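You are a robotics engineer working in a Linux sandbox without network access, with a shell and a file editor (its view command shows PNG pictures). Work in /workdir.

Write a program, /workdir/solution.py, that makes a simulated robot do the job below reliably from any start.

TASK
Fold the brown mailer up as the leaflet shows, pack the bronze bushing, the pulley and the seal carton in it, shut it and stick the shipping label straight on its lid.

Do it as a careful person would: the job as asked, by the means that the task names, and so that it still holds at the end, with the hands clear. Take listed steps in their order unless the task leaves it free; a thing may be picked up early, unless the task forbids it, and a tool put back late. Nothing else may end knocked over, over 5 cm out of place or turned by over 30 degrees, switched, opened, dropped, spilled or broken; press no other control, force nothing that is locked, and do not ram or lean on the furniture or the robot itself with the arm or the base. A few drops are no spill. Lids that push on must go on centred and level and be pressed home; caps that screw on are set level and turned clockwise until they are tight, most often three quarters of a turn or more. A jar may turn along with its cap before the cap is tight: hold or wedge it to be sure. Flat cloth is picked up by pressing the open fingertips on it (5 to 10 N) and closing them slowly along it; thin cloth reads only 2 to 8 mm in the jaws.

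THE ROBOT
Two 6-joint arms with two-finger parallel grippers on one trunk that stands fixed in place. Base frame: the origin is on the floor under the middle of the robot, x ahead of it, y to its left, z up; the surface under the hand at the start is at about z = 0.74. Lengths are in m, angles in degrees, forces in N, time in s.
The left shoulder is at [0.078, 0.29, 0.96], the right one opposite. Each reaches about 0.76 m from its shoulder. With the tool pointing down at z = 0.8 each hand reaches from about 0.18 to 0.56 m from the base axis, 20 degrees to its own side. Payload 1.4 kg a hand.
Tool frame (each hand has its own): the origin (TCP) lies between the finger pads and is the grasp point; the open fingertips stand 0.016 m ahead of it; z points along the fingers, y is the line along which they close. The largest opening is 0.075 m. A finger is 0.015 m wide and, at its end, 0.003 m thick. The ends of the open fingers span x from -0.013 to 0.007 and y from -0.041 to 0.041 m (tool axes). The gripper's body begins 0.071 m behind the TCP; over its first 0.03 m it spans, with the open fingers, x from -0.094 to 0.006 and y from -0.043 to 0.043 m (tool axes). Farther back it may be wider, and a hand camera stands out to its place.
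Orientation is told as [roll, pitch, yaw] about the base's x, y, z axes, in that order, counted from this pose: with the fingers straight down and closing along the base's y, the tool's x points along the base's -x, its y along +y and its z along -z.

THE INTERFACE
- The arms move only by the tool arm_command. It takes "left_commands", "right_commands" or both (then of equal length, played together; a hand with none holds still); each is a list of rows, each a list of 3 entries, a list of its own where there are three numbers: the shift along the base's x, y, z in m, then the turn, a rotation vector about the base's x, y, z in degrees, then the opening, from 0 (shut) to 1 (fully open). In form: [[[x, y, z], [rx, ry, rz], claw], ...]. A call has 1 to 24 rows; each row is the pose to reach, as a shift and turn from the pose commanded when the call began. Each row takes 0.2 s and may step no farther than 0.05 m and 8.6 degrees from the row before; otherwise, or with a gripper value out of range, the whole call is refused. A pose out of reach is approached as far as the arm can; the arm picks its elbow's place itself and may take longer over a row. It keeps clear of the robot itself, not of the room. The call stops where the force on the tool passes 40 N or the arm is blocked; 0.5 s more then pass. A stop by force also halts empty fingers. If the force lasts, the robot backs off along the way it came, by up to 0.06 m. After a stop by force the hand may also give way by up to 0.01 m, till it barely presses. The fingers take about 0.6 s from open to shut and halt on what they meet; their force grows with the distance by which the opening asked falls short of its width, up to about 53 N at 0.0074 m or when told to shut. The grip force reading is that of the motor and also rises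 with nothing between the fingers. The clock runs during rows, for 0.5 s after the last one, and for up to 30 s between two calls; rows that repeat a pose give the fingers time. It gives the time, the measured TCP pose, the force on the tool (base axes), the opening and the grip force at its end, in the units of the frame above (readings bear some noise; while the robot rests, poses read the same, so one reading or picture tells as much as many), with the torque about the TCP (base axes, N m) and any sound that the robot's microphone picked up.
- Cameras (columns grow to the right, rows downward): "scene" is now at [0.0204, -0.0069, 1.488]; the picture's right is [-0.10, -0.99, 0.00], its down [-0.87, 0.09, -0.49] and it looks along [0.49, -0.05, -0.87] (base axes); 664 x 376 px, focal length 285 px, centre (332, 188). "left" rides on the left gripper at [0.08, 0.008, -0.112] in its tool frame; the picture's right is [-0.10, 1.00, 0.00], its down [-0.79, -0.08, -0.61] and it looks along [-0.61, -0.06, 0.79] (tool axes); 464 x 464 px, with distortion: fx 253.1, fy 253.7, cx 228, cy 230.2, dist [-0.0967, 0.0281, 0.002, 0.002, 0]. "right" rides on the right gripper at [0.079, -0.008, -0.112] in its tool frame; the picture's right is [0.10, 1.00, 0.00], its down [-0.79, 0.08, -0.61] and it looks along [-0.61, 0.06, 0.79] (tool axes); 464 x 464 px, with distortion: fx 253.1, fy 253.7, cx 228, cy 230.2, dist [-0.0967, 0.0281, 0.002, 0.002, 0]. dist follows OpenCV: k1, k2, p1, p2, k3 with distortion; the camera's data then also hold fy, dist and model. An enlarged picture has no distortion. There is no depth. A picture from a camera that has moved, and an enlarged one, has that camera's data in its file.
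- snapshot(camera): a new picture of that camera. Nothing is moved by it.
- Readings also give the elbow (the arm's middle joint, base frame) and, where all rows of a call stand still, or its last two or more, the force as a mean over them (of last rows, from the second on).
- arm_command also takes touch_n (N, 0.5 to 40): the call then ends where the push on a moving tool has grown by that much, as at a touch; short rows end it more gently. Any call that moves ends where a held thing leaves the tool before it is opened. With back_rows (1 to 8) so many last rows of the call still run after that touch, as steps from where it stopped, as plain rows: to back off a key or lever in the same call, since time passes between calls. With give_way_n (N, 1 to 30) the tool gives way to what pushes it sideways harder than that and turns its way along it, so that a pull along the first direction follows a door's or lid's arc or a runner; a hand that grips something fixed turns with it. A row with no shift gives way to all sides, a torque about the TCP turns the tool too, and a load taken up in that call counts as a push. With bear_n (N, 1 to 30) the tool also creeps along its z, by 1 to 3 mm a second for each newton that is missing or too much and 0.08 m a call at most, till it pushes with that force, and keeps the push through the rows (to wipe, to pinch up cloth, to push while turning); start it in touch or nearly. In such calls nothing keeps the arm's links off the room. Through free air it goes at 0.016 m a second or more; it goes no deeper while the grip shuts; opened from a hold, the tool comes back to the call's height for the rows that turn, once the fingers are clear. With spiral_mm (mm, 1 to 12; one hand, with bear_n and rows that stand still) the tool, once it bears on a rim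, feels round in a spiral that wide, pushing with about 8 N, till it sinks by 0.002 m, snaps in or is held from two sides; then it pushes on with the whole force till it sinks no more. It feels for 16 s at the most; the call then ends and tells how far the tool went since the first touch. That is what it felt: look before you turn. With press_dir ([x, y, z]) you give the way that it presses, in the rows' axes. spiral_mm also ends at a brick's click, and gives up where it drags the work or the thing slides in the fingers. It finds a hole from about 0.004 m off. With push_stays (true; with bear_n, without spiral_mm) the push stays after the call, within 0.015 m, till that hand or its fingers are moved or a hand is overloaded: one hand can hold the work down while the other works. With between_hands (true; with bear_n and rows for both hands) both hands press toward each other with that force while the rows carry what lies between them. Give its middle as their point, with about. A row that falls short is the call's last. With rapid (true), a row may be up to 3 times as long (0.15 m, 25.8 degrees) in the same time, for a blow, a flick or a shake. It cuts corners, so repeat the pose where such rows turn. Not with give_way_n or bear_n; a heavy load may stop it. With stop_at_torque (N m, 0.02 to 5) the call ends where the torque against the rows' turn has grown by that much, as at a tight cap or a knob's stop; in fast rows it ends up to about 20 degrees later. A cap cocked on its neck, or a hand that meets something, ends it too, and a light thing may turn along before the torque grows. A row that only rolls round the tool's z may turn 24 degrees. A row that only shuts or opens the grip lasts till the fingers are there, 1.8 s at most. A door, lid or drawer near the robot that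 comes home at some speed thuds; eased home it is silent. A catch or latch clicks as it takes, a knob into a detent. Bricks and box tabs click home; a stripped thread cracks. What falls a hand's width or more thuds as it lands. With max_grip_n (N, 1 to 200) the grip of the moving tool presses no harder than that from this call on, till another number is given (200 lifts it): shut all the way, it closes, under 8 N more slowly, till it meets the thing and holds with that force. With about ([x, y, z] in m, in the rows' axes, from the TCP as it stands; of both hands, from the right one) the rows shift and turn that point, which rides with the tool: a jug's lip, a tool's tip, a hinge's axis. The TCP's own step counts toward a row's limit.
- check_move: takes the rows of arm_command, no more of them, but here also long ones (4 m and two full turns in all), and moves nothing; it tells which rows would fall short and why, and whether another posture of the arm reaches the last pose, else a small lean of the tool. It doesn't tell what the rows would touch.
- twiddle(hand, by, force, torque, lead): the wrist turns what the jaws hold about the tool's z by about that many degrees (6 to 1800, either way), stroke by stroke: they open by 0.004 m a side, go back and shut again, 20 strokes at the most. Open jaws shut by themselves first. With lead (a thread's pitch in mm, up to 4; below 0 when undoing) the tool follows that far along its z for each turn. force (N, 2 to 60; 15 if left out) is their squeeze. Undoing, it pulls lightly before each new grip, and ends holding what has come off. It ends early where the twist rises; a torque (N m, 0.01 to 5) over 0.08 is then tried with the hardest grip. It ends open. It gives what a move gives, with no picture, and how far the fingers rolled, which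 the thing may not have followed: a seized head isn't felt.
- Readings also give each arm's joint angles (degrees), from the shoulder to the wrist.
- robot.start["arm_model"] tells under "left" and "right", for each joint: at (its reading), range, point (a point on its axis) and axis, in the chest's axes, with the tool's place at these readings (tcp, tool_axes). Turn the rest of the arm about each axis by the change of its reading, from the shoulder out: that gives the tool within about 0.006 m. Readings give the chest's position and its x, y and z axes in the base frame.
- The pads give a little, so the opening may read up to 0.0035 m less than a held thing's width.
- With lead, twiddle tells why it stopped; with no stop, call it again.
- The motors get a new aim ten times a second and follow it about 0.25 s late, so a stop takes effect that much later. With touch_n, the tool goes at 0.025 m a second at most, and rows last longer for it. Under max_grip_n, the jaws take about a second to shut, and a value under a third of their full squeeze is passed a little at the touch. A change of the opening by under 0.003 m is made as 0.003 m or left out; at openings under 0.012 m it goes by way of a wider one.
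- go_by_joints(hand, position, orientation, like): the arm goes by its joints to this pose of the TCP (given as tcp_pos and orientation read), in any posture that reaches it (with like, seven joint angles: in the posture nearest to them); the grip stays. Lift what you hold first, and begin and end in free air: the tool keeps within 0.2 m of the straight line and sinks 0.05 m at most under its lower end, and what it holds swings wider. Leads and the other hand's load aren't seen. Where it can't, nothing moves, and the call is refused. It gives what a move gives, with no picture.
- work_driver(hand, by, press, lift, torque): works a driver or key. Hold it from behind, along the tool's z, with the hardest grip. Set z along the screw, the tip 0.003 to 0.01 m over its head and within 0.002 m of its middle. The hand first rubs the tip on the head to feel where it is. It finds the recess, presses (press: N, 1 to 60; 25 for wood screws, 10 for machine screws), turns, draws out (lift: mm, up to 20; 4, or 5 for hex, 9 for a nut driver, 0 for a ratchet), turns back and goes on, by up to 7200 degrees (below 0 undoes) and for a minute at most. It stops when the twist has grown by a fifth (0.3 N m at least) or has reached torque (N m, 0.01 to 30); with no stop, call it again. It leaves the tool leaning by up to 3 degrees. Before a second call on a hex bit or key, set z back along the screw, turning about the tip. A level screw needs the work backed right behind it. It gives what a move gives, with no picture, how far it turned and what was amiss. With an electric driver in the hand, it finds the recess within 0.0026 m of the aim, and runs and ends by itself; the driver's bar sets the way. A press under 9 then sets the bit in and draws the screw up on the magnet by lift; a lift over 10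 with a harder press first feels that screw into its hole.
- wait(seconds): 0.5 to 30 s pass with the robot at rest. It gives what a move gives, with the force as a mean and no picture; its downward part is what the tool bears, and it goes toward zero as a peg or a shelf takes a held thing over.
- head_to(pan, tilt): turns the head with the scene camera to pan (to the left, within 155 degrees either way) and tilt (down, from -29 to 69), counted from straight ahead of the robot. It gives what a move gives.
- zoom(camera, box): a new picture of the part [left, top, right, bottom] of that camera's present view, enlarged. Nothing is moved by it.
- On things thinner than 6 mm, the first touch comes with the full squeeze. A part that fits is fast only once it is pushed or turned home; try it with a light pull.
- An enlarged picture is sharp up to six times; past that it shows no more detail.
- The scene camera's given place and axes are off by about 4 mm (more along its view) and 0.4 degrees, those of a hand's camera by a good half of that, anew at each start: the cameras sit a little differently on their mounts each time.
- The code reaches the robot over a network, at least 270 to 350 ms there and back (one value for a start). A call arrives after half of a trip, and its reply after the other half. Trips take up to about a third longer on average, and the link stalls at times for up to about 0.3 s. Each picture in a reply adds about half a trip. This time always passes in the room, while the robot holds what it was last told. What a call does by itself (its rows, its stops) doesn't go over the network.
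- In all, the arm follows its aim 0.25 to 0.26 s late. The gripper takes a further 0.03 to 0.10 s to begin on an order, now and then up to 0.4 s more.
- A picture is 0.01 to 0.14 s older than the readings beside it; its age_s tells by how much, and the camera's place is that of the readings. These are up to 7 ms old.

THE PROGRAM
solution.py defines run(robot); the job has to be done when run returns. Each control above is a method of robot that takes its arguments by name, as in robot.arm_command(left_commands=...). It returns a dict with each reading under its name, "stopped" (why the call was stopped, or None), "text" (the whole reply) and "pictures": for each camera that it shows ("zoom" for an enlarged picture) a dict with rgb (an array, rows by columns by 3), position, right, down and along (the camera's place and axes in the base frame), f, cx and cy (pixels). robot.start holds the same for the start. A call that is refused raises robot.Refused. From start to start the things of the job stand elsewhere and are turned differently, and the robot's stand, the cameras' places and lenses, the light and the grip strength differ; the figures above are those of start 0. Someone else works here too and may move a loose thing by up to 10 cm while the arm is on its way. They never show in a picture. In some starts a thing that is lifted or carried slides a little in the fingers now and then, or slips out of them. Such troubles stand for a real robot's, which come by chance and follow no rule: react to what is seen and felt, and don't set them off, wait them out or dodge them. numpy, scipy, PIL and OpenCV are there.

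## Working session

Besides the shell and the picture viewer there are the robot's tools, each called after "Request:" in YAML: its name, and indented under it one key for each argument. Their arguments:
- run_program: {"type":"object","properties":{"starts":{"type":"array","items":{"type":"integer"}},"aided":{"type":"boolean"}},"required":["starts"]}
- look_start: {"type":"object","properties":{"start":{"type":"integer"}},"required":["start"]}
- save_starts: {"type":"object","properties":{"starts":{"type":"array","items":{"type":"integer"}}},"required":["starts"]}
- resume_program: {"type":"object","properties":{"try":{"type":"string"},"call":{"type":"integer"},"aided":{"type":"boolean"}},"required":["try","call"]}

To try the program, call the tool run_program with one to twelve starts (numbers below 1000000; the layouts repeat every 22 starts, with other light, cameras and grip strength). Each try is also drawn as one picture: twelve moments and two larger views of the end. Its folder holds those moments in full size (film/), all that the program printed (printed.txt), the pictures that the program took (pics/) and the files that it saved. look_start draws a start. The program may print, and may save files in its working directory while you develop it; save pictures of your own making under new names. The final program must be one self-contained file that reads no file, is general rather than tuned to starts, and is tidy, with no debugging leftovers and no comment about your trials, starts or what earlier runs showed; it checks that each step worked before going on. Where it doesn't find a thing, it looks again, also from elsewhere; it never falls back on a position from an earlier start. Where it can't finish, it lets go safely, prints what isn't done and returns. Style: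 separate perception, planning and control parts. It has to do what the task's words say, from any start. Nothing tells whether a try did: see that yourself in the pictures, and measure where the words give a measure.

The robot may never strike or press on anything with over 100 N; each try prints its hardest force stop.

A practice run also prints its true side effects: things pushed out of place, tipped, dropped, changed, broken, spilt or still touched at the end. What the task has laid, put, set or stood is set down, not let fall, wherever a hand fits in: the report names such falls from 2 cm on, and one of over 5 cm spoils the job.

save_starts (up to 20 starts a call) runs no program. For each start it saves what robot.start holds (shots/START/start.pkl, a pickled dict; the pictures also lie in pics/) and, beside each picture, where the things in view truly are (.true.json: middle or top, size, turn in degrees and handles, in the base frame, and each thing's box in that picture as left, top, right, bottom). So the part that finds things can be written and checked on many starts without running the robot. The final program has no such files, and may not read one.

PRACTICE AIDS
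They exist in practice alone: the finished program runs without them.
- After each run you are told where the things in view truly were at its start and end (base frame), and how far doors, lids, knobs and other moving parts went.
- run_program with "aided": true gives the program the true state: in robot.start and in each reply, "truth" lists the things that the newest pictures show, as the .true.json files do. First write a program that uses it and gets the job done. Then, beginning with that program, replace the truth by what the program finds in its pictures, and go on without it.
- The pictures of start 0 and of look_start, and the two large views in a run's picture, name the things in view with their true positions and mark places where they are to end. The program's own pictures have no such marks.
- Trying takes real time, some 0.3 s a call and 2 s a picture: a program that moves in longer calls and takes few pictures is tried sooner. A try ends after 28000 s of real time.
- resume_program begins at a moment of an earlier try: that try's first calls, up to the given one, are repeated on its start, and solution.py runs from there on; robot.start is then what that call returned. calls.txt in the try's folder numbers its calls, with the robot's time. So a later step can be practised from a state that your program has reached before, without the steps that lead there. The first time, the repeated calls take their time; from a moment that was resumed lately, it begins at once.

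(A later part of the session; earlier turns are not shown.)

```bash
cd /workdir; cat src/10_base.py src/20_arm.py
```

```text
"""Fold the mailer, pack it, shut it and label it."""
import re
from typing import NamedTuple

import cv2
import numpy as np
from scipy.ndimage import map_coordinates
from scipy.optimize import minimize
from scipy.spatial.distance import cdist
from scipy.spatial.transform import Rotation

# ======================================================================================
# Geometry
# ======================================================================================

DEG = np.pi / 180
MM = 1e-3
TABLE_Z = 0.74
UP = np.array([0.0, 0.0, 1.0])
HANDS = ("left", "right")


class Failure(Exception):
    """A step of the job could not be done."""


def sin(degrees):
    return np.sin(degrees * DEG)


def cos(degrees):
    return np.cos(degrees * DEG)


def wrap(degrees):
    return (degrees + 180) % 360 - 180


def unit(vector):
    vector = np.array(vector, float)
    return vector / np.linalg.norm(vector)


def exp_rot(rotation_vector):
    return cv2.Rodrigues(np.array(rotation_vector, float))[0]


def log_rot(matrix):
    return Rotation.from_matrix(matrix).as_rotvec()


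def turn(axis, degrees):
    return exp_rot(unit(axis) * degrees * DEG)


def tool_axes(along, camera_side):
    """Axes of a tool whose fingers point along one direction, its camera toward another."""
    z = unit(along)
    x = unit(np.array(camera_side, float) - z * (z @ camera_side))
    return np.column_stack([x, np.cross(z, x), z])


def other(hand):
    return "right" if hand == "left" else "left"


# ======================================================================================
# The mailer: flat panels joined by creases
#
# Its own frame lies under the middle of the bottom: X to the right, Y toward the lid.
# ======================================================================================

CARD = 2.8 * MM
BOTTOM_X, BOTTOM_Y = 93.2, 51.7  # half sizes of the bottom, crease to crease, in mm


class Panel:
    def __init__(self, parent, pivot, axis, outline, mirror=(1, 1), slots=()):
        scale = np.array(mirror) * MM
        self.parent = parent
        self.pivot = np.r_[pivot * scale, CARD / 2]
        self.axis = np.array([axis[0] * mirror[1], axis[1] * mirror[0], 0.0])
        self.outline = np.array(outline) * scale
        self.slots = [np.array(slot) * scale for slot in slots]
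        hull = cv2.convexHull((self.outline / MM).astype(np.float32))[:, 0] * MM
        self.hull_normals = outward_normals(hull)
        self.hull_offsets = (self.hull_normals * hull).sum(1)

    def depth_inside(self, points):
        """How far points of the flat blank lie inside this panel (negative outside)."""
        return (self.hull_offsets - points @ self.hull_normals.T).min(-1)


def outward_normals(polygon):
    sides = np.roll(polygon, -1, 0) - polygon
    normals = sides[:, ::-1] * [1, -1] / np.linalg.norm(sides, axis=1)[:, None]
    return normals * np.sign((normals * (polygon - polygon.mean(0))).sum())


def symmetric(half, mirror=(-1, 1)):
    return list(half) + [(x * mirror[0], y * mirror[1]) for x, y in half[::-1]]


def make_panels():
    slots = [[(s * x, y) for x, y in symmetric([(85, 10.8), (89.7, 10.8)], (1, -1))] for s in (1, -1)]
    wall = [(91.2, 51.7), (91.2, 114.6)]
    notch = [(11, 114.6), (9.5, 109.1), (5.5, 105.1)]
    tuck = [(78, 214.2), (78, 249), (75, 260), (67, 268.5), (56, 271.8)]
    ear = [(90, 55), (134.5, 55), (138.3, 59), (138.3, 97), (114, 111.3), (90, 113.3)]
    wing = [(82, 117.7), (94, 119.5), (107, 127), (120.5, 138.7), (136.7, 159.5), (136.7, 189.5), (82, 208.6)]
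    outer = symmetric([(93.2, 51.7), (99, 53.3), (157.7, 53.3)], (1, -1))
    top = symmetric([(156.3, 49.2), (163, 49.2)], (1, -1))
    inner = symmetric([(163, 49.2), (225.6, 46.2)], (1, -1))
    along_x, along_y = (1, 0), (0, -1)
    panels = {
        "bottom": Panel(None, (0, 0), along_x, symmetric([(93.2, -51.7), (93.2, 51.7)]), slots=slots),
        "front wall": Panel("bottom", (0, 51.7), along_x, symmetric(wall + notch), (1, -1)),
        "back wall": Panel("bottom", (0, 51.7), along_x, symmetric(wall)),
        "lid": Panel("back wall", (0, 114.6), along_x, symmetric([(83.3, 114.6), (83.3, 215.3)])),
        "tuck flap": Panel("lid", (0, 214.2), along_x, symmetric(tuck)),
    }
    for side, s in (("left", -1), ("right", 1)):
        panels[side + " front ear"] = Panel("front wall", (90, 0), along_y, ear, (s, -1))
        panels[side + " back ear"] = Panel("back wall", (90, 0), along_y, ear, (s, 1))
        panels[side + " outer wall"] = Panel("bottom", (93.2, 0), along_y, outer, (s, 1))
        panels[side + " wall top"] = Panel(side + " outer wall", (156.3, 0), along_y, top, (s, 1))
        panels[side + " inner wall"] = Panel(side + " wall top", (163, 0), along_y, inner, (s, 1))
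        panels[side + " lid wing"] = Panel("lid", (82, 0), along_y, wing, (s, 1))
    return panels


PANELS = make_panels()
NAMES = list(PANELS)
CREASES = NAMES[1:]


def lineage(name):
    """The creases that move a panel."""
    return [] if name == "bottom" else lineage(PANELS[name].parent) + [name]


MOVED_BY = np.array([[crease in lineage(name) for crease in CREASES] for name in NAMES], float)


def sample_cut_edges(step=4 * MM):
    """Points on the cut edges of the flat blank: panel numbers, places, outward normals."""
    samples = []
    for number, (name, panel) in enumerate(PANELS.items()):
        joined = [p for n, p in PANELS.items() if p.parent == name or n == panel.parent]
        for polygon, sign in [(panel.outline, 1)] + [(slot, -1) for slot in panel.slots]:
            normals = sign * outward_normals(polygon)
            for a, b, normal in zip(polygon, np.roll(polygon, -1, 0), normals):
                count = int(np.linalg.norm(b - a) / step)
                for point in a + np.outer((np.arange(count) + 0.5) / max(count, 1), b - a):
                    if sign < 0 or all(p.depth_inside(point + normal * MM) < -0.3 * MM for p in joined):
                        samples.append((number, np.r_[point, CARD / 2], np.r_[normal, 0]))
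    return [np.array(column) for column in zip(*samples)]


EDGE_PANEL, EDGE_POINT, EDGE_NORMAL = sample_cut_edges()


class Mailer:
    """The mailer at one place with given fold angles."""

    def __init__(self, placement, angles):
        self.placement, self.origin = np.array(placement), np.array(placement[:3], float)
        self.yaw = wrap(placement[5] / DEG)
        self.axes = turn(UP, self.yaw)
        self.angles = dict(zip(CREASES, np.array(angles) / DEG))
        frames = {"bottom": (self.axes @ exp_rot([*placement[3:5], 0]), self.origin)}
        for name, angle in zip(CREASES, angles):
            panel = PANELS[name]
            rotation, shift = frames[panel.parent]
            fold = exp_rot(panel.axis * angle)
            frames[name] = (rotation @ fold, rotation @ (panel.pivot - fold @ panel.pivot) + shift)
        self.frames = frames
        self.rotations = np.array([frames[name][0] for name in NAMES])
        self.shifts = np.array([frames[name][1] for name in NAMES])

    def folded(self, angles):
        """The same mailer with some creases at other angles."""
        return Mailer(self.placement, [angles.get(name, self.angles[name]) * DEG for name in CREASES])

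    def at(self, x, y, z):
        """A place given in mm in the mailer's frame."""
        return self.origin + self.axes @ [x * MM, y * MM, z * MM]

    def way(self, x, y, z):
        """A direction given in the mailer's frame."""
        return self.axes @ np.array([x, y, z], float)

    def tool(self, wrist_side, camera_side):
        """Axes of a tool whose wrist and camera lie in these directions from its fingertips."""
        return tool_axes(-self.way(*wrist_side), self.way(*camera_side))

    def on_panel(self, name, x, y, z=0.0):
        """Where a place of the flat blank (in mm, z from the card's middle) is now."""
        rotation, shift = self.frames[name]
        return rotation @ [x * MM, y * MM, z * MM + CARD / 2] + shift

    def face(self, name):
        """The normal of a panel's inner face, which is the way it goes when folded."""
        return self.frames[name][0][:, 2]

    def distance(self, points, names=NAMES):
        """How far points are from the card."""
        nearest = np.full(points.shape[:-1], np.inf)
        for name in names:
            rotation, shift = self.frames[name]
            local = (points - shift) @ rotation
            height = np.abs(local[..., 2] - CARD / 2) - CARD / 2
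            near = height < np.minimum(nearest, 0.06)
            beside = np.maximum(-PANELS[name].depth_inside(local[near][:, :2]), 0)
            nearest[near] = np.minimum(nearest[near], np.hypot(beside, np.maximum(height[near], 0)))
        return nearest

    def pierced(self, starts, ends, names=NAMES):
        """How deep straight rods go through the card."""
        deepest = np.zeros(starts.shape[:-1])
        for name in names:
            rotation, shift = self.frames[name]
            a, b = (starts - shift) @ rotation, (ends - shift) @ rotation
            through = (a[..., 2] - CARD / 2) * (b[..., 2] - CARD / 2) < 0
            a, b = a[through] - [0, 0, CARD / 2], b[through] - [0, 0, CARD / 2]
            crossing = a + (b - a) * (a[:, 2:] / (a[:, 2:] - b[:, 2:]))
            depth = np.minimum(PANELS[name].depth_inside(crossing[:, :2]), np.minimum(np.abs(a[:, 2]), np.abs(b[:, 2])))
            deepest[through] = np.maximum(deepest[through], depth)
        return deepest

    def first_hit(self, eye, targets, skip=None):
        """For rays from the eye through the targets: the nearest panel and its distance (1 = target)."""
        nearest, hit = np.full(len(targets), np.inf), np.full(len(targets), -1)
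        for number, name in enumerate(NAMES):
            rotation, shift = self.frames[name]
            start, rays = (eye - shift) @ rotation, (targets - eye) @ rotation
            face = CARD if start[2] > CARD / 2 else 0.0
            reach = (face - start[2]) / np.where(np.abs(rays[:, 2]) < 1e-9, 1e-9, rays[:, 2])
            inside = PANELS[name].depth_inside(start[:2] + reach[:, None] * rays[:, :2]) > 0
            closer = inside & (reach > 0) & (reach < nearest) & (number != skip)
            nearest[closer], hit[closer] = reach[closer], number
        return hit, nearest


# ======================================================================================
# The arms: kinematics, errors of the readings, room taken up
# ======================================================================================

FINGERTIP = np.array([0.0, 0.0, 0.016])
JAW_SPAN = 0.075
HAND_CAMERA = np.array([0.08, 0.0, -0.112])
DOWN = np.diag([-1.0, 1.0, -1.0])
SERVO_STIFFNESS = np.array([80.0, 80.0, 80.0, 10.0, 10.0, 10.0])  # N m per radian
JOINT_FRICTION = np.array([0.12, 0.15, 0.2, 0.5, 0.45, 0.55]) * DEG  # lag of a moving joint
LOAD_FRICTION = np.array([0, 0.105, 0.1, 0.5, 0.9, 0]) * DEG  # more lag for each N m that it bears
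WRIST_DELAY = np.array([0, 0, 0, 0.6, 0.6, 0.6])  # rows by which a joint trails the shoulder

UPPER_ARM, FOREARM, FOREARM_BEND, WRIST_LINK = 0.264, np.hypot(0.245, 0.06), np.arctan2(0.06, 0.245), 0.074
WRIST_CENTRE = np.array([-0.044, 0.0, -0.1824])  # from the fingertips, along the tool's axes


def fill_finger():
    """Balls (x, y, z, radius in mm, from the fingertip) that fill one finger."""
    balls = []
    for depth, radius in ((1.5, 1.5), (5, 2.2), (10, 3), (17, 4), (26, 5.3), (37, 7.3), (51, 9.8), (68, 12.5)):
        back = np.interp(depth, [0, 9, 16, 36, 54, 64, 68], [-4, -10, -19, -37, -55, -75, -95])
        balls += [(x, radius, -depth, radius) for x in np.linspace(7 - radius, back + radius, 4 if depth < 60 else 5)]
    return np.array(balls)


FINGER_BALLS = MM * fill_finger()
BODY_BALLS = MM * np.array(
    [(x, y, -94, 14) for x in range(-83, 0, 19) for y in (-33, -11, 11, 33)]
    + [(-44, 0, z, 31) for z in (-116, -141, -166, -191)]
    + [(x, 0, -136, 10) for x in (0, 20, 40, 58)]
    + [(80, 0, -134, 20)]
)


FINGER_RODS = MM * np.array([[(6, 1, 0), (6, 20, -68)], [(0, 1, 0), (-70, 20, -68)], [(0, 0, -68), (-44, 0, -190)]])


def hand_rods(width):
    """Lines inside the fingers and the hand: their starts and their ends."""
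    finger = FINGER_RODS[:2] + [0, width / 2, 0]
    return np.swapaxes(np.vstack([finger, finger * [1, -1, 1], FINGER_RODS[2:]]), 0, 1)


def hand_balls(width):
    finger = FINGER_BALLS + [0, width / 2, 0, 0]
    return np.vstack([finger, finger * [1, -1, 1, 1], BODY_BALLS])


def carried(balls, tips, axes):
    """Balls of the tool's frame at one pose or at many."""
    centres = balls[:, :3] @ np.swapaxes(axes, -1, -2) + tips[..., None, :]
    return np.concatenate([centres, np.broadcast_to(balls[:, 3:], centres.shape[:-1] + (1,))], -1)


class Chain:
    """The six joints of one arm."""

    def __init__(self, hand):
        self.side = 1 if hand == "left" else -1
        y, mirror = 0.3 * self.side, -self.side
        self.base = np.array([0.06, y, TABLE_Z])
        self.zero = np.radians([0, 0, 90, 90, 90, 0])
        self.limits = np.radians([[-148, 173], [-88, 118], [20, 175], [-88, 88], [2, 178], [-118, 118]])
        self.points = np.array(
            [[0.06, y, 0.919], [0.08, y, 0.96], [0.08, y, 1.224], [0.325, y, 1.284], [0.3645, y, 1.21], [0.325, y, 1.1747]]
        )
        self.axes = np.array([[0, 0, mirror], [0, 1, 0], [0, 1, 0], [0, 1, 0], [-mirror, 0, 0], [0, 0, -mirror]], float)
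        self.tcp = np.array([0.281, y, 1.0436])

    def forward(self, joints):
        """TCP, tool axes, and a point and the direction of each joint's axis."""
        rotation, shift, points, axes = np.eye(3), np.zeros(3), [], []
        for point, axis, angle in zip(self.points, self.axes, joints - self.zero):
            points.append(rotation @ point + shift)
            axes.append(rotation @ axis)
            step = exp_rot(axis * angle)
            rotation, shift = rotation @ step, rotation @ (point - step @ point) + shift
        return rotation @ self.tcp + shift, rotation @ DOWN, np.array(points), np.array(axes)

    def tip(self, joints):
        tcp, rotation = self.forward(joints)[:2]
        return tcp + rotation @ FINGERTIP, rotation

    def solve(self, tips, axes):
        """Joint angles that put the fingertips' middle at one pose or at many; NaN where it is too far."""
        wrist = tips + axes @ WRIST_CENTRE - self.base
        heading = np.arctan2(wrist[..., 1], wrist[..., 0])
        rotation = axes @ DOWN
        c, s = np.cos(heading)[..., None], np.sin(heading)[..., None]
        ahead, left = c * rotation[..., 0, :] + s * rotation[..., 1, :], c * rotation[..., 1, :] - s * rotation[..., 0, :]
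        pitch = np.arctan2(ahead[..., 2], rotation[..., 2, 2])
        out = np.hypot(wrist[..., 0], wrist[..., 1]) - 0.02 + WRIST_LINK * np.sin(pitch)
        up = wrist[..., 2] + TABLE_Z - 0.96 + WRIST_LINK * np.cos(pitch)
        cosine = (out ** 2 + up ** 2 - UPPER_ARM ** 2 - FOREARM ** 2) / (2 * UPPER_ARM * FOREARM)
        bend = np.arccos(np.where(np.abs(cosine) < 1, cosine, np.nan))
        shoulder = np.arctan2(out, up) - np.arctan2(FOREARM * np.sin(bend), UPPER_ARM + FOREARM * np.cos(bend))
        elbow = bend + FOREARM_BEND
        return np.stack([
            -self.side * heading, shoulder, elbow, pitch - shoulder - elbow + np.pi,
            np.pi / 2 - self.side * np.arcsin(np.clip(left[..., 2], -1, 1)), self.side * np.arctan2(left[..., 0], left[..., 1]),
        ], -1)

    def margin(self, joints):
        """Degrees left to the nearest joint limit."""
        return np.nan_to_num(np.minimum(joints - self.limits[:, 0], self.limits[:, 1] - joints).min(-1) / DEG, nan=-90)

    def weight_torques(self, joints):
        tcp, rotation, points, axes = self.forward(joints)
        centres = [points[1:3].mean(0), points[2:4].mean(0), points[4], points[5], tcp - rotation @ [0.04, 0, 0.09]]
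        masses = np.array([1.3, 1.0, 0.45, 0.35, 0.7])
        torques = np.zeros(6)
        for j in range(1, 6):
            lever = masses[j - 1:] @ (np.array(centres[j - 1:]) - points[j])
            torques[j] = 9.81 * (axes[j][1] * lever[0] - axes[j][0] * lever[1])
        return torques

    def tip_slopes(self, joints):
        """The fingertips' shift for each joint's turn, one row a joint."""
        tcp, rotation, points, axes = self.forward(joints)
        return np.cross(axes, tcp + rotation @ FINGERTIP - points)

    def push_torques(self, joints, force):
        return self.tip_slopes(joints) @ force

    def friction(self, joints):
        return JOINT_FRICTION + LOAD_FRICTION * np.abs(self.weight_torques(joints))

    def link_balls(self, joints):
        """Balls (x, y, z, radius) that fill the links, for one posture or for many."""
        heading = -self.side * joints[..., :1]

        def along(angle):
            return np.concatenate([np.sin(angle) * np.cos(heading), np.sin(angle) * np.sin(heading), np.cos(angle)], -1)

        pitch = joints[..., 1:4].sum(-1, keepdims=True) - np.pi
        shoulder = self.base + 0.22 * UP + 0.02 * along(0 * pitch + np.pi / 2)
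        elbow = shoulder + UPPER_ARM * along(joints[..., 1:2])
        wrist = elbow + FOREARM * along(joints[..., 1:2] + joints[..., 2:3] - FOREARM_BEND)
        centre = wrist - WRIST_LINK * along(pitch)
        motor = centre + 0.04 * along(pitch + np.pi / 2)
        links = ((motor, centre, 0.04, 2), (wrist, motor, 0.042, 3), (elbow, wrist, 0.045, 7), (shoulder, elbow, 0.045, 5))
        return np.concatenate([
            np.concatenate([np.linspace(a, b, count, axis=-2), np.full(a.shape[:-1] + (count, 1), radius)], -1)
            for a, b, radius, count in links
        ], -2)

    def balls(self, joints, width):
        """Balls that fill the whole arm: the fingers first, then the hand and the links."""
        return np.vstack([carried(hand_balls(width), *self.tip(joints)), self.link_balls(joints)])


CHAINS = {hand: Chain(hand) for hand in HANDS}


def gaps(balls, others):
    """How far each ball is from the nearest of some others."""
    flat = balls.reshape(-1, 4)
    return ((cdist(flat[:, :3], others[:, :3]) - others[:, 3]).min(1) - flat[:, 3]).reshape(balls.shape[:-1])


def gap_between(balls, others):
    return gaps(balls, others).min()
```

```bash
cd /workdir; cat src/50_rig.py src/55_eyes.py src/60_plans.py
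```

```text
# ======================================================================================
# Control: moving the fingertips to true poses with soft arms
# ======================================================================================

NO_PUSH = np.zeros(3)
ROWS_PER_CALL = 24


class Stopped(Failure):
    """The robot ended a move early."""


def row_of(stop):
    """The number of the row in which a call was stopped."""
    found = re.search(r"row (\d+)", stop)
    return int(found[1]) if found else 1


class Aim(NamedTuple):
    """A waypoint of the fingertips' middle. What is None stays as it was; a push must be repeated."""
    tip: np.ndarray = None
    axes: np.ndarray = None
    width: float = None
    push: np.ndarray = NO_PUSH


class Row(NamedTuple):
    """One step of an arm: the joint readings wanted and the command that brings them about."""
    wanted: np.ndarray
    command: np.ndarray
    width: float
    push: np.ndarray
    sliding: np.ndarray  # which way each joint last slid, -1 to 1


class Arm:
    def __init__(self, hand, belief, reply):
        self.hand, self.chain, self.belief = hand, CHAINS[hand], belief
        self.read(reply)
        self.row = Row(self.joints, self.joints, min(self.width, JAW_SPAN), NO_PUSH, np.zeros(6))

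    def read(self, reply):
        self.joints = np.delete(reply[self.hand + "_joint angles"], 2) * DEG
        self.width = reply[self.hand + "_gripper_width"]
        self.force = np.array(reply[self.hand + "_contact_force"])

    def stay_here(self):
        self.row = Row(self.joints, self.joints, self.row.width, NO_PUSH, np.zeros(6))

    def errors(self, joints, push):
        """True joint angles less those read, while the fingertips push with a force."""
        bending = self.belief.mean[FLEX[self.hand]] * self.chain.push_torques(joints, push)
        return self.belief.joint_errors(self.hand, joints) - bending

    def pose_at(self, joints, push=NO_PUSH):
        tip, axes = self.chain.tip(joints + self.errors(joints, push))
        return tip + self.belief.mean[BASE_SHIFT[self.hand]], axes

    def pose(self):
        """Where the fingertips are."""
        return self.pose_at(self.joints, self.row.push)

    def aim(self):
        """Where the fingertips were last sent."""
        return Aim(*self.pose_at(self.row.wanted, self.row.push), self.row.width, self.row.push)

    def postures(self, tips, axes):
        """About the joint readings for many poses at once."""
        return self.chain.solve(tips - self.belief.mean[BASE_SHIFT[self.hand]], axes) - self.belief.mean[OFFSETS[self.hand]]

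    def joints_for(self, tip, axes, push=NO_PUSH):
        """The joint readings at which the fingertips truly have a pose, or None."""
        true = self.chain.solve(tip - self.belief.mean[BASE_SHIFT[self.hand]], axes)
        if np.isnan(true).any():
            return None
        joints = true - self.errors(true - self.errors(true, push), push)
        return joints if self.chain.margin(joints) > 0 else None

    def balls(self, joints=None, width=None):
        """The room that the arm takes up, now or at other readings."""
        joints, width = self.joints if joints is None else joints, self.width if width is None else width
        return self.chain.balls(joints + self.errors(joints, NO_PUSH), width) + np.r_[self.belief.mean[BASE_SHIFT[self.hand]], 0]

    def row_after(self, last, wanted, width, push):
        sliding = np.clip(last.sliding + (wanted - last.wanted) / (0.25 * DEG), -1, 1)
        command = wanted + sliding * self.chain.friction(wanted) + self.chain.push_torques(wanted, push) / SERVO_STIFFNESS
        return Row(wanted, command, width, push, sliding)

    def line(self, last, start, end, count):
        """Rows along a straight line between two aims."""
        rows, swing = [], log_rot(end.axes @ start.axes.T)
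        for share in np.arange(1, count + 1) / count:
            tip, push = start.tip + share * (end.tip - start.tip), start.push + share * (end.push - start.push)
            wanted = self.joints_for(tip, exp_rot(share * swing) @ start.axes, push)
            if wanted is None:
                raise Failure(f"the {self.hand} hand cannot reach {np.round(tip, 3)}")
            last = self.row_after(last, wanted, start.width + share * (end.width - start.width), push)
            rows.append(last)
        return rows

    def sweep(self, last, wanted, width):
        """Rows along a straight line of the joints."""
        first, count = last, int(np.abs(wanted - last.wanted).max() / (6 * DEG)) + 1
        rows = []
        for share in np.arange(1, count + 1) / count:
            last = self.row_after(last, first.wanted + share * (wanted - first.wanted), width, NO_PUSH)
            rows.append(last)
        return rows

    def miss(self):
        """From the fingertips to their aim, along the tool's axes."""
        tip, axes = self.pose()
        return (self.aim().tip - tip) @ axes

    def correction(self):
        """A row that takes out, with the wrist, what the sticking of the joints has left across the tool."""
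        row, change = self.row, np.zeros(6)
        slopes = self.chain.tip_slopes(self.joints)[3:5] @ self.pose()[1][:, :2]
        change[3:5] = np.linalg.solve(slopes @ slopes.T + 1e-4 * np.eye(2), slopes @ self.miss()[:2])
        moved = np.abs(change) > 0.15 * DEG
        onward = moved & (change * row.sliding > 0)
        command = np.where(onward, row.command + change, row.command)
        command = np.where(moved & ~onward, self.joints + change + np.sign(change) * self.chain.friction(self.joints), command)
        return row._replace(command=command, sliding=np.where(moved, np.sign(change), row.sliding))

    def step_between(self, first, second):
        """The shift and turn (degrees) of the commanded TCP from one row to another."""
        (start, start_axes), (end, end_axes) = (self.chain.forward(row.command)[:2] for row in (first, second))
        return end - start, log_rot(end_axes @ start_axes.T) / DEG


class Rig:
    """The robot's controls, in true poses."""

    def __init__(self, robot, belief):
        self.robot = robot
        self.arms = {hand: Arm(hand, belief, robot.start) for hand in HANDS}
        self.clicks = 0

    def take(self, reply):
        for arm in self.arms.values():
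            arm.read(reply)
        self.clicks += "click" in str(reply.get("heard"))
        return reply

    def play(self, rows, hold=0, may_slip=0, **options):
        """Run rows for one or both hands, then rest for some more."""
        count = max(map(len, rows.values())) + hold
        rows = {hand: self.led(hand_rows + hand_rows[-1:] * (count - len(hand_rows))) for hand, hand_rows in rows.items()}
        steps = self.shortened([self.arms[hand] for hand in rows], zip(*rows.values()))
        while steps:
            part, steps = steps[:ROWS_PER_CALL], steps[ROWS_PER_CALL:]
            reply = self.send(dict(zip(rows, zip(*part))), options)
            trouble = reply["stopped"] or next((f"{key}: {reply[key]}" for key in reply if "reach" in key), None)
            if trouble:
                left = dict(zip(rows, map(list, zip(*part[min(row_of(trouble), len(part)) - 1:] + steps))))
                left = {hand: left.get(hand, [arm.row]) for hand, arm in self.arms.items()}
                for hand in HANDS if reply["stopped"] else rows:
                    self.arms[hand].stay_here()
                if may_slip and "held thing left" in trouble:
                    return self.play(left, 1, may_slip - 1, **options)
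                raise Stopped(trouble)
        return reply

    def send(self, rows, options):
        commands = {
            hand + "_commands": [
                [*(v.tolist() for v in self.arms[hand].step_between(self.arms[hand].row, row)), float(np.clip(row.width / JAW_SPAN, 0, 1))]
                for row in hand_rows
            ]
            for hand, hand_rows in rows.items()
        }
        reply = self.take(self.robot.arm_command(**commands, **options))
        for hand, hand_rows in rows.items():
            self.arms[hand].row = hand_rows[-1]
        return reply

    @staticmethod
    def led(rows):
        """The same rows with the slow wrist joints commanded a little early."""
        return [a._replace(command=a.command + WRIST_DELAY * (b.wanted - a.wanted)) for a, b in zip(rows, rows[1:] + rows[-1:])]

    @staticmethod
    def shortened(arms, steps):
        """The same steps, with those divided that are longer than the robot allows."""
        result, last = [], [arm.row for arm in arms]
        for step in steps:
            sizes = [arm.step_between(a, b) for arm, a, b in zip(arms, last, step)]
            count = 1 + int(max(max(np.linalg.norm(shift) / 0.046, np.linalg.norm(swing) / 8.0) for shift, swing in sizes))
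            for share in np.arange(1, count + 1) / count:
                result.append([b._replace(command=a.command + share * (b.command - a.command)) for a, b in zip(last, step)])
            last = step
        return result

    def move_together(self, paths, step=20 * MM, spin=5.0, hold=0, **options):
        """Lead the hands through equally many aims, in straight lines of at most step and spin a row."""
        starts = {hand: self.arms[hand].aim() for hand in paths}
        rows = {hand: [self.arms[hand].row] for hand in paths}
        for aims in zip(*paths.values()):
            ends, count = {}, 1
            for (hand, start), aim in zip(starts.items(), aims):
                end = ends[hand] = Aim(*(old if new is None else new for old, new in zip(start, aim)))
                count = max(count, np.linalg.norm(end.tip - start.tip) / step, np.linalg.norm(end.push - start.push) / 4,
                            np.linalg.norm(log_rot(end.axes @ start.axes.T)) / DEG / spin)
            for hand in paths:
                rows[hand] += self.arms[hand].line(rows[hand][-1], starts[hand], ends[hand], int(np.ceil(count - 0.01)))
            starts = ends
        return self.play({hand: rows[hand][1:] for hand in paths}, hold, **options)

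    def move(self, hand, *aims, **options):
        return self.move_together({hand: aims}, **options)

    def approach(self, hand, aim):
        """Go to an aim next to something, slowly at the last, and settle there."""
        way = aim.tip - self.arms[hand].aim().tip
        if np.linalg.norm(way) > 0.02:
            self.move(hand, aim._replace(tip=aim.tip - 0.015 * unit(way)))
        self.move(hand, aim, step=5 * MM, hold=2)
        self.settle(hand)

    def swing(self, goals, hold=0):
        """Take hands through free air to far-off aims, joint by joint."""
        rows = {}
        for hand, aim in goals.items():
            arm = self.arms[hand]
            wanted = arm.joints_for(aim.tip, aim.axes)
            if wanted is None:
                raise Failure(f"the {hand} hand cannot reach {np.round(aim.tip, 3)}")
            rows[hand] = arm.sweep(arm.row, wanted, arm.row.width if aim.width is None else aim.width)
        self.play(rows, hold)

    def settle(self, *hands, within=1.2 * MM, tries=3):
        """Work hands that hang free closer to their aims."""
        for _ in range(tries):
            arms = [self.arms[hand] for hand in hands]
            rows = {arm.hand: [arm.correction()] for arm in arms if np.linalg.norm(arm.miss()[:2]) > within}
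            if not rows:
                return
            self.play(rows, hold=1)

    def view(self, name, box=None):
        """A new picture of a camera, or of a part of its field."""
        if box is None:
            picture = self.robot.snapshot(camera=name)["pictures"][name]
        else:
            picture = self.robot.zoom(camera=name, box=[int(round(side)) for side in box])["pictures"]["zoom"]
        return View(name, picture, {hand: arm.joints for hand, arm in self.arms.items()},
                    {hand: arm.width for hand, arm in self.arms.items()})

    def turn_head(self, pan, tilt):
        self.take(self.robot.head_to(pan=pan, tilt=tilt))


# ======================================================================================
# Perception in action: taking the pictures that the estimate needs
# ======================================================================================


class Eyes:
    def __init__(self, rig, belief):
        self.rig, self.belief = rig, belief
        self.overview = None

    def survey(self, pan=0.0, tilt=56.0):
        self.rig.turn_head(pan, tilt)
        self.overview = self.rig.view("scene")
        return self.overview

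    def close_view(self, place, radius):
        """An enlarged picture of the scene round a place."""
        camera = self.belief.camera(self.overview)[0]
        size = np.array([camera.width, camera.height])
        half = min(camera.picture["f"] * radius / np.linalg.norm(place - camera.position), camera.height / 2)
        middle = np.clip(camera.project(place), half, size - half)
        return self.rig.view("scene", np.r_[middle - half, middle + half])

    def update(self, views, start=None, reaches=(8, 5, 3, 2)):
        """Take views into the estimate if the mailer's edges fit them. Returns the share that fitted."""
        mean, cov, matches = fit_edges(self.belief, views, start, reaches)
        if match_share(matches) > 0.6:
            self.belief.mean, self.belief.cov = mean, cov
        return match_share(matches)

    def find_flat_blank(self, near):
        view = self.close_view(near, 0.27)
        _, centre, yaw = search_flat_blank(self.belief, view)
        self.belief.expect_place(0.02, 5, centre, yaw)
        return self.update([view]) > 0.6

    def calibrate_with(self, hand):
        view = self.rig.view(hand)
        return self.update([view], align_hand_view(self.belief, view), (5, 3, 2)) > 0.6


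# ======================================================================================
# Planning
# ======================================================================================


def rest_aim(hand, width=0.0):
    """Out of the scene camera's way."""
    side = CHAINS[hand].side
    return Aim(np.array([0.26, 0.50 * side, 0.96]), turn(UP, 20 * side) @ DOWN, width)


def ready_aim(hand, width=0.0):
    return Aim(np.array([0.30, 0.32 * CHAINS[hand].side, 0.95]), DOWN, width)


def leaning(toward, lean, camera_side):
    """Axes of a tool whose wrist leans from the vertical toward a level direction."""
    level = unit([toward[0], toward[1], 0])
    return turn(np.cross(UP, level), lean) @ tool_axes(-UP, unit([camera_side[0], camera_side[1], 0]))


def free_sweep(arm, start, end, other_balls):
    """Whether an arm keeps off the other one and off whatever may stand on the table between two postures."""
    for joints in np.linspace(start, end, 8):
        balls = arm.chain.balls(joints, 0.0)
        floor = TABLE_Z + np.where(balls[:, 1] < -0.04, 0.11, 0.05)
        if (balls[:, 2] - balls[:, 3] < floor).any() or balls[:, 0].max() > 0.64 or gap_between(balls, other_balls) < 0.05:
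            return False
    return True


def calibration_aims(arm, other_arm, mailer, count):
    """Poses from which a hand's camera sees the flat blank, with the joints set as differently as may be."""
    random, options = np.random.default_rng(0), []
    other_balls = other_arm.chain.balls(other_arm.joints, other_arm.width)
    for _ in range(400):
        axes = leaning(random.normal(size=2), random.uniform(0, 55), random.normal(size=2))
        gaze = axes @ [-0.61, 0, 0.79]
        tip = mailer.at(0, 25, 0) - random.uniform(0.22, 0.36) * gaze + axes @ (FINGERTIP - HAND_CAMERA)
        joints = arm.joints_for(tip, axes) if gaze[2] < -0.6 and tip[2] > TABLE_Z + 0.06 else None
        if joints is not None and arm.chain.margin(joints) > 8 and free_sweep(arm, arm.joints, joints, other_balls):
            options.append((joints, Aim(tip, axes)))
    visited, aims = [arm.joints], []
    while options and len(aims) < count:
        novelty = [min(np.linalg.norm((joints - seen) * [1, 1, 1, 1, 1.5, 0.5]) for seen in visited) for joints, _ in options]
        joints, aim = options.pop(int(np.argmax(novelty)))
        if free_sweep(arm, visited[-1], joints, other_balls):
            visited.append(joints)
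            aims.append(aim)
    return aims


TURNING_POINT = np.array([0.0, 35.0, 0.0])  # the middle of the flat blank's outline, in mm


def drag_paths(aims, shift, swing, force):
    """Aims with which two fingertips pressed on the card turn it about their middle and shift it."""
    middle = np.mean([aim.tip for aim in aims.values()], axis=0)
    shares = np.linspace(0, 1, max(3, int(abs(swing) / 10) + 2))
    paths = {}
    for hand, aim in aims.items():
        tips = np.array([middle + share * shift + turn(UP, share * swing) @ (aim.tip - middle) for share in shares])
        drags = np.gradient(tips, axis=0)
        drags = 0.55 * force * drags / np.maximum(np.linalg.norm(drags, axis=1), 2 * MM)[:, None]
        paths[hand] = [
            Aim(tip, turn(UP, share * swing) @ aim.axes, 0.0, drag - force * UP)
            for share, tip, drag in zip(shares, tips, drags)
        ]
    return paths


def drag_grips(pivot, shift, swing):
    """Where and how the two fingertips are set on the flat blank for a drag."""
    across = turn(UP, -swing / 2) @ [0, 0.1, 0]
    aims = {"left": Aim(pivot + across, DOWN), "right": Aim(pivot - across, DOWN)}
    for hand, path in drag_paths(aims, shift, swing, 0.0).items():
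        to_base = CHAINS[hand].base - np.array([aim.tip for aim in path])
        lean = np.interp(np.linalg.norm(to_base, axis=1).max(), [0.40, 0.62], [12, 42])
        aims[hand] = Aim(aims[hand].tip, turn(UP, -swing / 2) @ leaning(to_base.mean(0), lean, to_base.mean(0)), 0.0)
    return aims
```

```bash
cd /workdir; cat src/62_strokes.py src/70_steps.py dev/wrap.py
```

```text
class Touch(NamedTuple):
    """A waypoint of a stroke of the shut fingertips, which leaves the tool's attitude to the planner."""
    place: np.ndarray
    mailers: list  # the shapes that the mailer may have by then
    toward: np.ndarray = NO_PUSH  # the way in which the fingertips face the card
    force: float = 0.0
    back: float = 0.0  # how far the tool is drawn back along its length
    attitudes: np.ndarray = None  # the only tool axes allowed


def sample_attitudes(count=110, steepest=72):
    """Tool axes spread evenly over all leans and rolls."""
    leans = np.degrees(np.arccos(np.linspace(1, cos(steepest), count)))
    return np.array([
        leaning((cos(137.5 * n), sin(137.5 * n)), lean, (cos(roll), sin(roll)))
        for n, lean in enumerate(leans) for roll in range(0, 360, 18)
    ])


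ATTITUDES = sample_attitudes()
NEARBY_TURNS = Rotation.from_rotvec(np.random.default_rng(0).normal(0, 5 * DEG, (200, 3))).as_matrix()


def tips_for(touch, axes):
    """The fingertips' middle when their leading corner is at a touch's place."""
    lead = np.tanh(3 * touch.toward @ axes)
    corner = np.stack([1.5 + 5.5 * lead[..., 0], 3 * lead[..., 1], np.full(lead.shape[:-1], touch.back / MM)], -1) * MM
    return touch.place - (axes @ corner[..., None])[..., 0]


def shortfall(room, scale):
    """A cost that grows with the room that is missing, at the worst place and at all of them."""
    missing = (np.minimum(room, 0) / scale) ** 2
    return 0.7 * missing.max(-1) + 0.3 * missing.sum(-1)


def padded(balls):
    """Balls of an arm, grown by their share of the gap that the two arms keep."""
    return np.concatenate([balls[..., :3], balls[..., 3:] + np.minimum(balls[..., 3:], 0.02)], -1)


def room_to_body(balls):
    """How far balls keep from the plate on which the arms stand."""
    return np.maximum(balls[..., 0] - 0.18, balls[..., 2] - 0.895) - balls[..., 3]


def strain(chain, joints, push):
    """The cost of a push: the soft joints have to be commanded far beyond their posture."""
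    bend = chain.push_torques(joints, push) / SERVO_STIFFNESS
    commanded = chain.balls(joints + bend, 0.0)[:-12]
    return ((np.linalg.norm(bend) / (15 * DEG)) ** 2 + shortfall(room_to_body(commanded) + 10 * MM, 3 * MM)
            + (max(4 - chain.margin(joints + bend), 0) / 1.5) ** 2)


class Planner:
    """Finds attitudes and ways that keep an arm within its reach and off everything that it is not to touch."""

    def __init__(self, arms):
        self.arms = arms
        self.things = np.array([[0.0, 0.0, 0.0, 0.0]])  # balls that fill what stands on the table

    def costs(self, hand, tips, axes, width, mailers, others=None):
        """How bad poses are (under 1: good, over 20: unfit), and their joint readings."""
        arm = self.arms[hand]
        others = self.arms[other(hand)].balls() if others is None else others
        joints = arm.postures(tips, axes)
        margins = arm.chain.margin(joints)
        costs, fit = np.full(len(tips), np.inf), margins > 3
        if not fit.any():
            return costs, joints
        shape = hand_balls(width)
        spare = np.clip(0.12 * (-shape[:, 2] - 4 * MM), 0, 8 * MM)
        costs[fit] = (np.maximum(14 - margins[fit], 0) / 4) ** 2 + 0.5 * (1 + axes[fit, 2, 2])
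        balls, links = carried(shape, tips[fit], axes[fit]), arm.chain.link_balls(joints[fit])
        numbers = np.flatnonzero(fit)

        def add(cost):
            """Add to the costs, and drop the poses that have become hopeless."""
            nonlocal numbers, balls, links
            costs[numbers] += cost
            keep = costs[numbers] < 40 + 2 * costs[numbers].min()
            costs[numbers[~keep]] += 1000
            numbers, balls, links = numbers[keep], balls[keep], links[keep]

        def forward():
            return np.concatenate([balls, links[:, :5]], 1)

        def large():
            return np.concatenate([balls[:, shape[:, 3] > 5 * MM], links], 1)

        add(shortfall(balls[..., 2] - balls[..., 3] - 2 * spare - TABLE_Z, 3 * MM) + shortfall(room_to_body(forward()), 4 * MM)
            + shortfall(0.69 - large()[..., 0] - large()[..., 3], 5 * MM)
            + shortfall(np.linalg.norm(links[:, 5:, :3] - balls[:, -1:, :3], axis=2) - 0.085, 5 * MM))
        rods = [ends @ np.swapaxes(axes[numbers], 1, 2) + tips[numbers, None] for ends in hand_rods(width)]
        add(np.max([shortfall(-m.pierced(*rods), 1.5 * MM) for m in mailers], 0))
        spares = np.r_[spare, [8 * MM] * 5]
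        add(np.max([shortfall(m.distance(forward()[..., :3]) - forward()[..., 3] - spares, 3 * MM) for m in mailers], 0))
        add(shortfall(gaps(padded(large()), padded(others[others[:, 3] > 5 * MM])), 6 * MM))
        add(shortfall(gaps(forward(), self.things) - 12 * MM, 3 * MM))
        return costs, joints

    def stroke(self, hand, touches, others=None, start=None):
        """The worst pose's cost and the aims of the best way through the touches."""
        total, postures, history = np.zeros(1), None if start is None else start[None], []
        for touch in touches:
            axes = ATTITUDES if touch.attitudes is None else touch.attitudes
            tips = tips_for(touch, axes)
            costs, joints = self.costs(hand, tips, axes, 0.0, touch.mailers, others)
            best = np.argsort(costs)[:min(500, (costs < 1000).sum())]
            if len(best) == 0:
                return np.inf, []
            steps = np.zeros((1, len(best))) if postures is None else cdist(postures, joints[best]) / DEG
            steps = (steps / 22) ** 2 + (np.maximum(steps - 28, 0) / 4) ** 2
            ways = total[:, None] + steps
            total, postures = ways.min(0) + costs[best], joints[best]
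            history.append((axes[best], ways.argmin(0), costs[best], tips[best], touch))
        aims, worst, index = [], 0.0, total.argmin()
        for axes, before, costs, tips, touch in history[::-1]:
            aims.insert(0, Aim(tips[index], axes[index], 0.0, touch.force * touch.toward))
            worst, index = max(worst, costs[index]), before[index]
        return worst, aims

    def swept(self, hand, aims):
        """The larger balls that an arm fills on its way through aims."""
        arm = self.arms[hand]
        balls = np.vstack([arm.balls(arm.postures(aim.tip, aim.axes), aim.width) for aim in aims])
        return balls[balls[:, 3] > 5 * MM]

    def hold(self, hand, places, force, mailers, others):
        """Cost and aim of the best way to hold the card down at one of some places while the other arm works."""
        chain, options = CHAINS[hand], []

        def rate(place, axes, count):
            tips = tips_for(Touch(place, None, -UP), axes)
            costs, joints = self.costs(hand, tips, axes, 0.0, mailers, others)
            best = np.argsort(costs)[:min(count, (costs < 1000).sum())]
            costs = costs[best] + self.costs(hand, tips[best] - 0.04 * axes[best, :, 2], axes[best], 0.0, mailers[:1])[0]
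            for cost, index in zip(costs, best):
                options.append((cost + strain(chain, joints[index], -force * UP), place, Aim(tips[index], axes[index], 0.0)))
            options.sort(key=lambda option: option[0])

        for place in places:
            rate(place, ATTITUDES[ATTITUDES[:, 2, 2] < -cos(52)], 30)
        for _, place, aim in options[:4]:
            rate(place, NEARBY_TURNS @ aim.axes, 10)
        return (options[0][0], options[0][2]) if options else (np.inf, None)

    def route(self, hand, aim, mailer):
        """Aims between which the arm can swing joint by joint from where it is to another aim."""
        arm = self.arms[hand]
        here = arm.aim()._replace(push=NO_PUSH)

        def over(point, height):
            return point._replace(tip=np.r_[point.tip[:2], max(point.tip[2], TABLE_Z + height)])

        high = ready_aim(hand, aim.width)
        routes = [[aim]]
        for height in (0.12, 0.19, 0.26):
            routes += [[over(aim, height), aim], [over(here, height), aim], [over(here, height), over(aim, height), aim]]
        routes += [[high, aim], [over(here, 0.19), high, aim], [over(here, 0.19), high, over(aim, 0.19), aim]]
        best = (np.inf, [aim])
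        for route in routes:
            corners = [arm.postures(point.tip, point.axes) for point in [here] + route]
            if min(map(arm.chain.margin, corners[1:])) > 3:
                joints = np.vstack([np.linspace(a, b, 10)[1:] for a, b in zip(corners, corners[1:])])[:-1]
                tips, axes = map(np.array, zip(*map(arm.pose_at, joints)))
                cost = self.costs(hand, tips - 8 * MM * UP, axes, max(aim.width, here.width), [mailer])[0].max()
                best = min(best, (cost, route), key=lambda option: option[0])
                if cost < 1:
                    break
        return best


# ======================================================================================
# The job, step by step
# ======================================================================================


class Job:
    def __init__(self, robot):
        self.belief = Belief()
        self.rig = Rig(robot, self.belief)
        self.eyes = Eyes(self.rig, self.belief)
        self.planner = Planner(self.rig.arms)

    @property
    def mailer(self):
        return self.belief.mailer()

    def get_bearings(self):
        self.rig.swing({hand: rest_aim(hand) for hand in HANDS})
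        _, centre, _ = search_flat_blank(self.belief, self.eyes.survey())
        if not self.eyes.find_flat_blank(np.r_[centre, TABLE_Z]):
            raise Failure("the flat mailer was not found")
        for hand in HANDS:
            self.rig.swing({hand: ready_aim(hand)})
            for aim in calibration_aims(self.rig.arms[hand], self.rig.arms[other(hand)], self.mailer, 6):
                self.rig.swing({hand: aim}, hold=3)
                self.eyes.calibrate_with(hand)
            self.rig.swing({hand: ready_aim(hand)})
            self.rig.swing({hand: rest_aim(hand)})

    def press_down(self, aims, force):
        rig = self.rig
        rig.swing({hand: aim._replace(tip=aim.tip + 0.08 * UP) for hand, aim in aims.items()})
        rig.move_together({hand: [Aim(aim.tip + 0.008 * UP)] for hand, aim in aims.items()}, hold=1)
        rig.move_together({hand: [Aim(aim.tip), Aim(push=-force * UP)] for hand, aim in aims.items()}, step=5 * MM, hold=1)

    def lift_off(self, *hands):
        arms = [self.rig.arms[hand] for hand in hands]
        self.rig.move_together({
            arm.hand: [Aim(arm.pose()[0], push=arm.row.push * UP), Aim(), Aim(arm.pose()[0] + 0.08 * UP)] for arm in arms
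        })

    def place_blank(self, middle, yaw, force=8.0):
        """Drag the flat blank with two fingertips till its middle lies at a place and it has a yaw."""

        def error():
            return np.r_[middle - self.mailer.at(*TURNING_POINT)[:2], 0], wrap(yaw - self.mailer.yaw)

        def arrived():
            return np.linalg.norm(error()[0]) < 0.012 and abs(error()[1]) < 4

        for _ in range(7):
            if arrived():
                return
            shift, swing = error()
            aims = drag_grips(self.mailer.on_panel("bottom", *TURNING_POINT[:2], 1.4), shift, np.clip(1.5 * swing, -65, 65))
            self.press_down(aims, force)
            turned = 0.0
            for _ in range(3):
                shift, swing = error()
                swing = np.clip(swing, -70 - turned, 70 - turned)
                paths = drag_paths(aims, shift, swing, force)
                self.rig.move_together(paths, step=30 * MM, spin=8, hold=1)
                aims, turned = {hand: path[-1] for hand, path in paths.items()}, turned + swing
                self.eyes.find_flat_blank(np.r_[middle, TABLE_Z])
                if arrived() or abs(turned) > 65:
                    break
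            self.lift_off(*HANDS)
            self.rig.swing({hand: ready_aim(hand) for hand in HANDS})
            self.eyes.find_flat_blank(np.r_[middle, TABLE_Z])
        raise Failure("the flat mailer could not be brought into place")

    def travel(self, hand, aim):
        cost, route = self.planner.route(hand, aim, self.mailer)
        log('    route', hand, len(route), round(cost, 1))
        for point in route:
            self.rig.swing({hand: point})

    def hold_down(self, hand, aim, force):
        back = -aim.axes[:, 2]
        self.travel(hand, aim._replace(tip=aim.tip + 0.05 * back + 0.02 * UP))
        self.rig.move(hand, Aim(aim.tip + 7 * MM * UP), hold=1)
        self.rig.move(hand, Aim(aim.tip), Aim(push=-force * UP), step=4 * MM, hold=1)

    def let_go(self, hand):
        aim = self.rig.arms[hand].aim()
        self.rig.move(hand, Aim(), Aim(aim.tip + 8 * MM * UP), Aim(aim.tip - 0.06 * aim.axes[:, 2] + 0.02 * UP))


# ---------------------------------------------------------------- development wrapper
import pickle, time, traceback, inspect
np.set_printoptions(suppress=True, precision=1, linewidth=220)
_log = open('log.txt', 'w')
def log(*a): print(*a, file=_log, flush=True)
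SHORT = lambda k: ''.join(w[0] for w in k.replace('brown mailer ', '').replace('lid wing','Wing').replace('wall top','Top').replace('outer wall','Outer').replace('inner wall','Inner').split())
class Dev:
    n = 0; truth = {}; now = {}; marks = {}; views = []; job = None; last = None; npic = 0
class Proxy:
    def __init__(s, robot): s._r = robot; s.start = robot.start; s.note(robot.start)
    def note(s, r):
        Dev.last = r
        for t in r.get('truth') or []: Dev.truth[t['name']] = t
        Dev.now = {t['name'].replace('brown mailer ', ''): t['now'] for t in r.get('truth') or [] if 'now' in t}
    def __getattr__(s, name):
        def call(**kw):
            r = getattr(s._r, name)(**kw); Dev.n += 1; s.note(r)
            ex = {k: v for k, v in r.items() if not k.startswith(('left_', 'right_', 'chest', 'head', 'truth', 'pict', 'text', 'time', 'left joints', 'right joints')) and v is not None and v != ''}
            ex = {k: v for k, v in ex.items() if not k.startswith('stopped in')}
            if ex: log('   #%d EXTRA' % Dev.n, ex)
            for line in (r.get('text') or '').split('\n'):
                if any(w in line.lower() for w in ('sound', 'click', 'thud', 'hear', 'microph', 'crack')): log('   #%d TEXT' % Dev.n, line)
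            return r
        return call
def viewdata(v, rgb=True): return (v.name, {k: x for k, x in v.picture.items() if rgb or k != 'rgb'}, v.joints, v.widths)
def snapshot_state(job):
    ov = job.eyes.overview
    return pickle.dumps(dict(n=Dev.n, truth=Dev.truth, belief=job.belief.__dict__, rows={h: tuple(a.row) for h, a in job.rig.arms.items()},
        reads={h: (a.joints, a.width) for h, a in job.rig.arms.items()}, overview=ov and viewdata(ov, False),
        job={k: v for k, v in job.__dict__.items() if k not in ('belief', 'rig', 'eyes', 'planner')}, things=job.planner.things))
def restore_state(job, blob):
    d = pickle.loads(blob); Dev.n = d['n']; Dev.truth = {**d['truth'], **Dev.truth}; job.belief.__dict__.update(d['belief']); job.__dict__.update(d['job']); job.planner.things = d.get('things', job.planner.things)
    for h, a in job.rig.arms.items(): a.row = Row(*d['rows'][h]); a.joints, a.width = d['reads'][h]
    if d['overview']:
        n, p, j, w = d['overview']; job.eyes.overview = View(n, dict(p, rgb=np.zeros((376, 664, 3), np.uint8)), j, w)
def mark(name=None):
    Dev.marks[str(Dev.n)] = snapshot_state(Dev.job)
    if name: Dev.marks[name] = Dev.marks[str(Dev.n)]; log('MARK', name, Dev.n)
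_play, _view, _update = Rig.play, Rig.view, Eyes.update
def play(s, rows, hold=0, may_slip=0, **o):
    try: return _play(s, rows, hold, may_slip, **o)
    finally:
        mark()
        if getattr(Dev, 'trace', False): ang(); [show(h) for h in rows]
def view(s, name, box=None):
    v = _view(s, name, box); Dev.views.append(dict(view=viewdata(v), n=Dev.n, prior=pickle.dumps(Dev.job.belief.__dict__), truth=Dev.last.get('truth'))); Dev.npic += 1; return v
def update(s, views, *a, **k):
    r = _update(s, views, *a, **k); M = s.belief.mailer()
    Dev.views[-1]['post'] = pickle.dumps(s.belief.__dict__)
    log('  #%d pic%d %s fit %.2f' % (Dev.n, Dev.npic - 1, views[0].name, r), M.origin[:2] * 1e3, '%.1f' % M.yaw, {SHORT(k): round(v) for k, v in M.angles.items() if abs(v) > 1}); return r
Rig.play, Rig.view, Eyes.update = play, view, update
def show(h, tag=''):
    a = Dev.job.rig.arms[h]; M = Dev.job.mailer; p = a.pose()[0]
    log('    ', tag, h[0], 'tip', M.axes.T @ (p - M.origin) * 1e3, 'lag', M.axes.T @ (a.aim().tip - p) * 1e3, 'F', M.axes.T @ a.force, 'w %.1f' % (a.width * 1e3))
def ang(tag=''):
    m = Dev.truth.get('brown mailer')
    if m: log('  #%d' % Dev.n, tag, m['centre'], m['yaw'], m['tilt'], {SHORT(k): round(v) for k, v in sorted(Dev.now.items()) if abs(v) > 1})
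def peek(x=0, y=20, z=40, r=0.2): return Dev.job.eyes.close_view(Dev.job.mailer.at(x, y, z), r)
def run(robot):
    if 'left_tcp_pos' not in robot.start: robot.start.update({k: v for k, v in pickle.load(open('/workdir/shots/0/start.pkl', 'rb')).items() if k != 'truth'})
    job = Dev.job = Job(Proxy(robot)); t = time.time()
    if 'RESUME' in globals(): restore_state(job, RESUME)
    try: exp(job)
    except Exception:
        log(traceback.format_exc()[-900:]); ang('failed'); peek()
    finally:
        pickle.dump(Dev.views, open('views.pkl', 'wb')); pickle.dump(Dev.marks, open('marks.pkl', 'wb')); log('calls', Dev.n, 'real %.0f s' % (time.time() - t))
```

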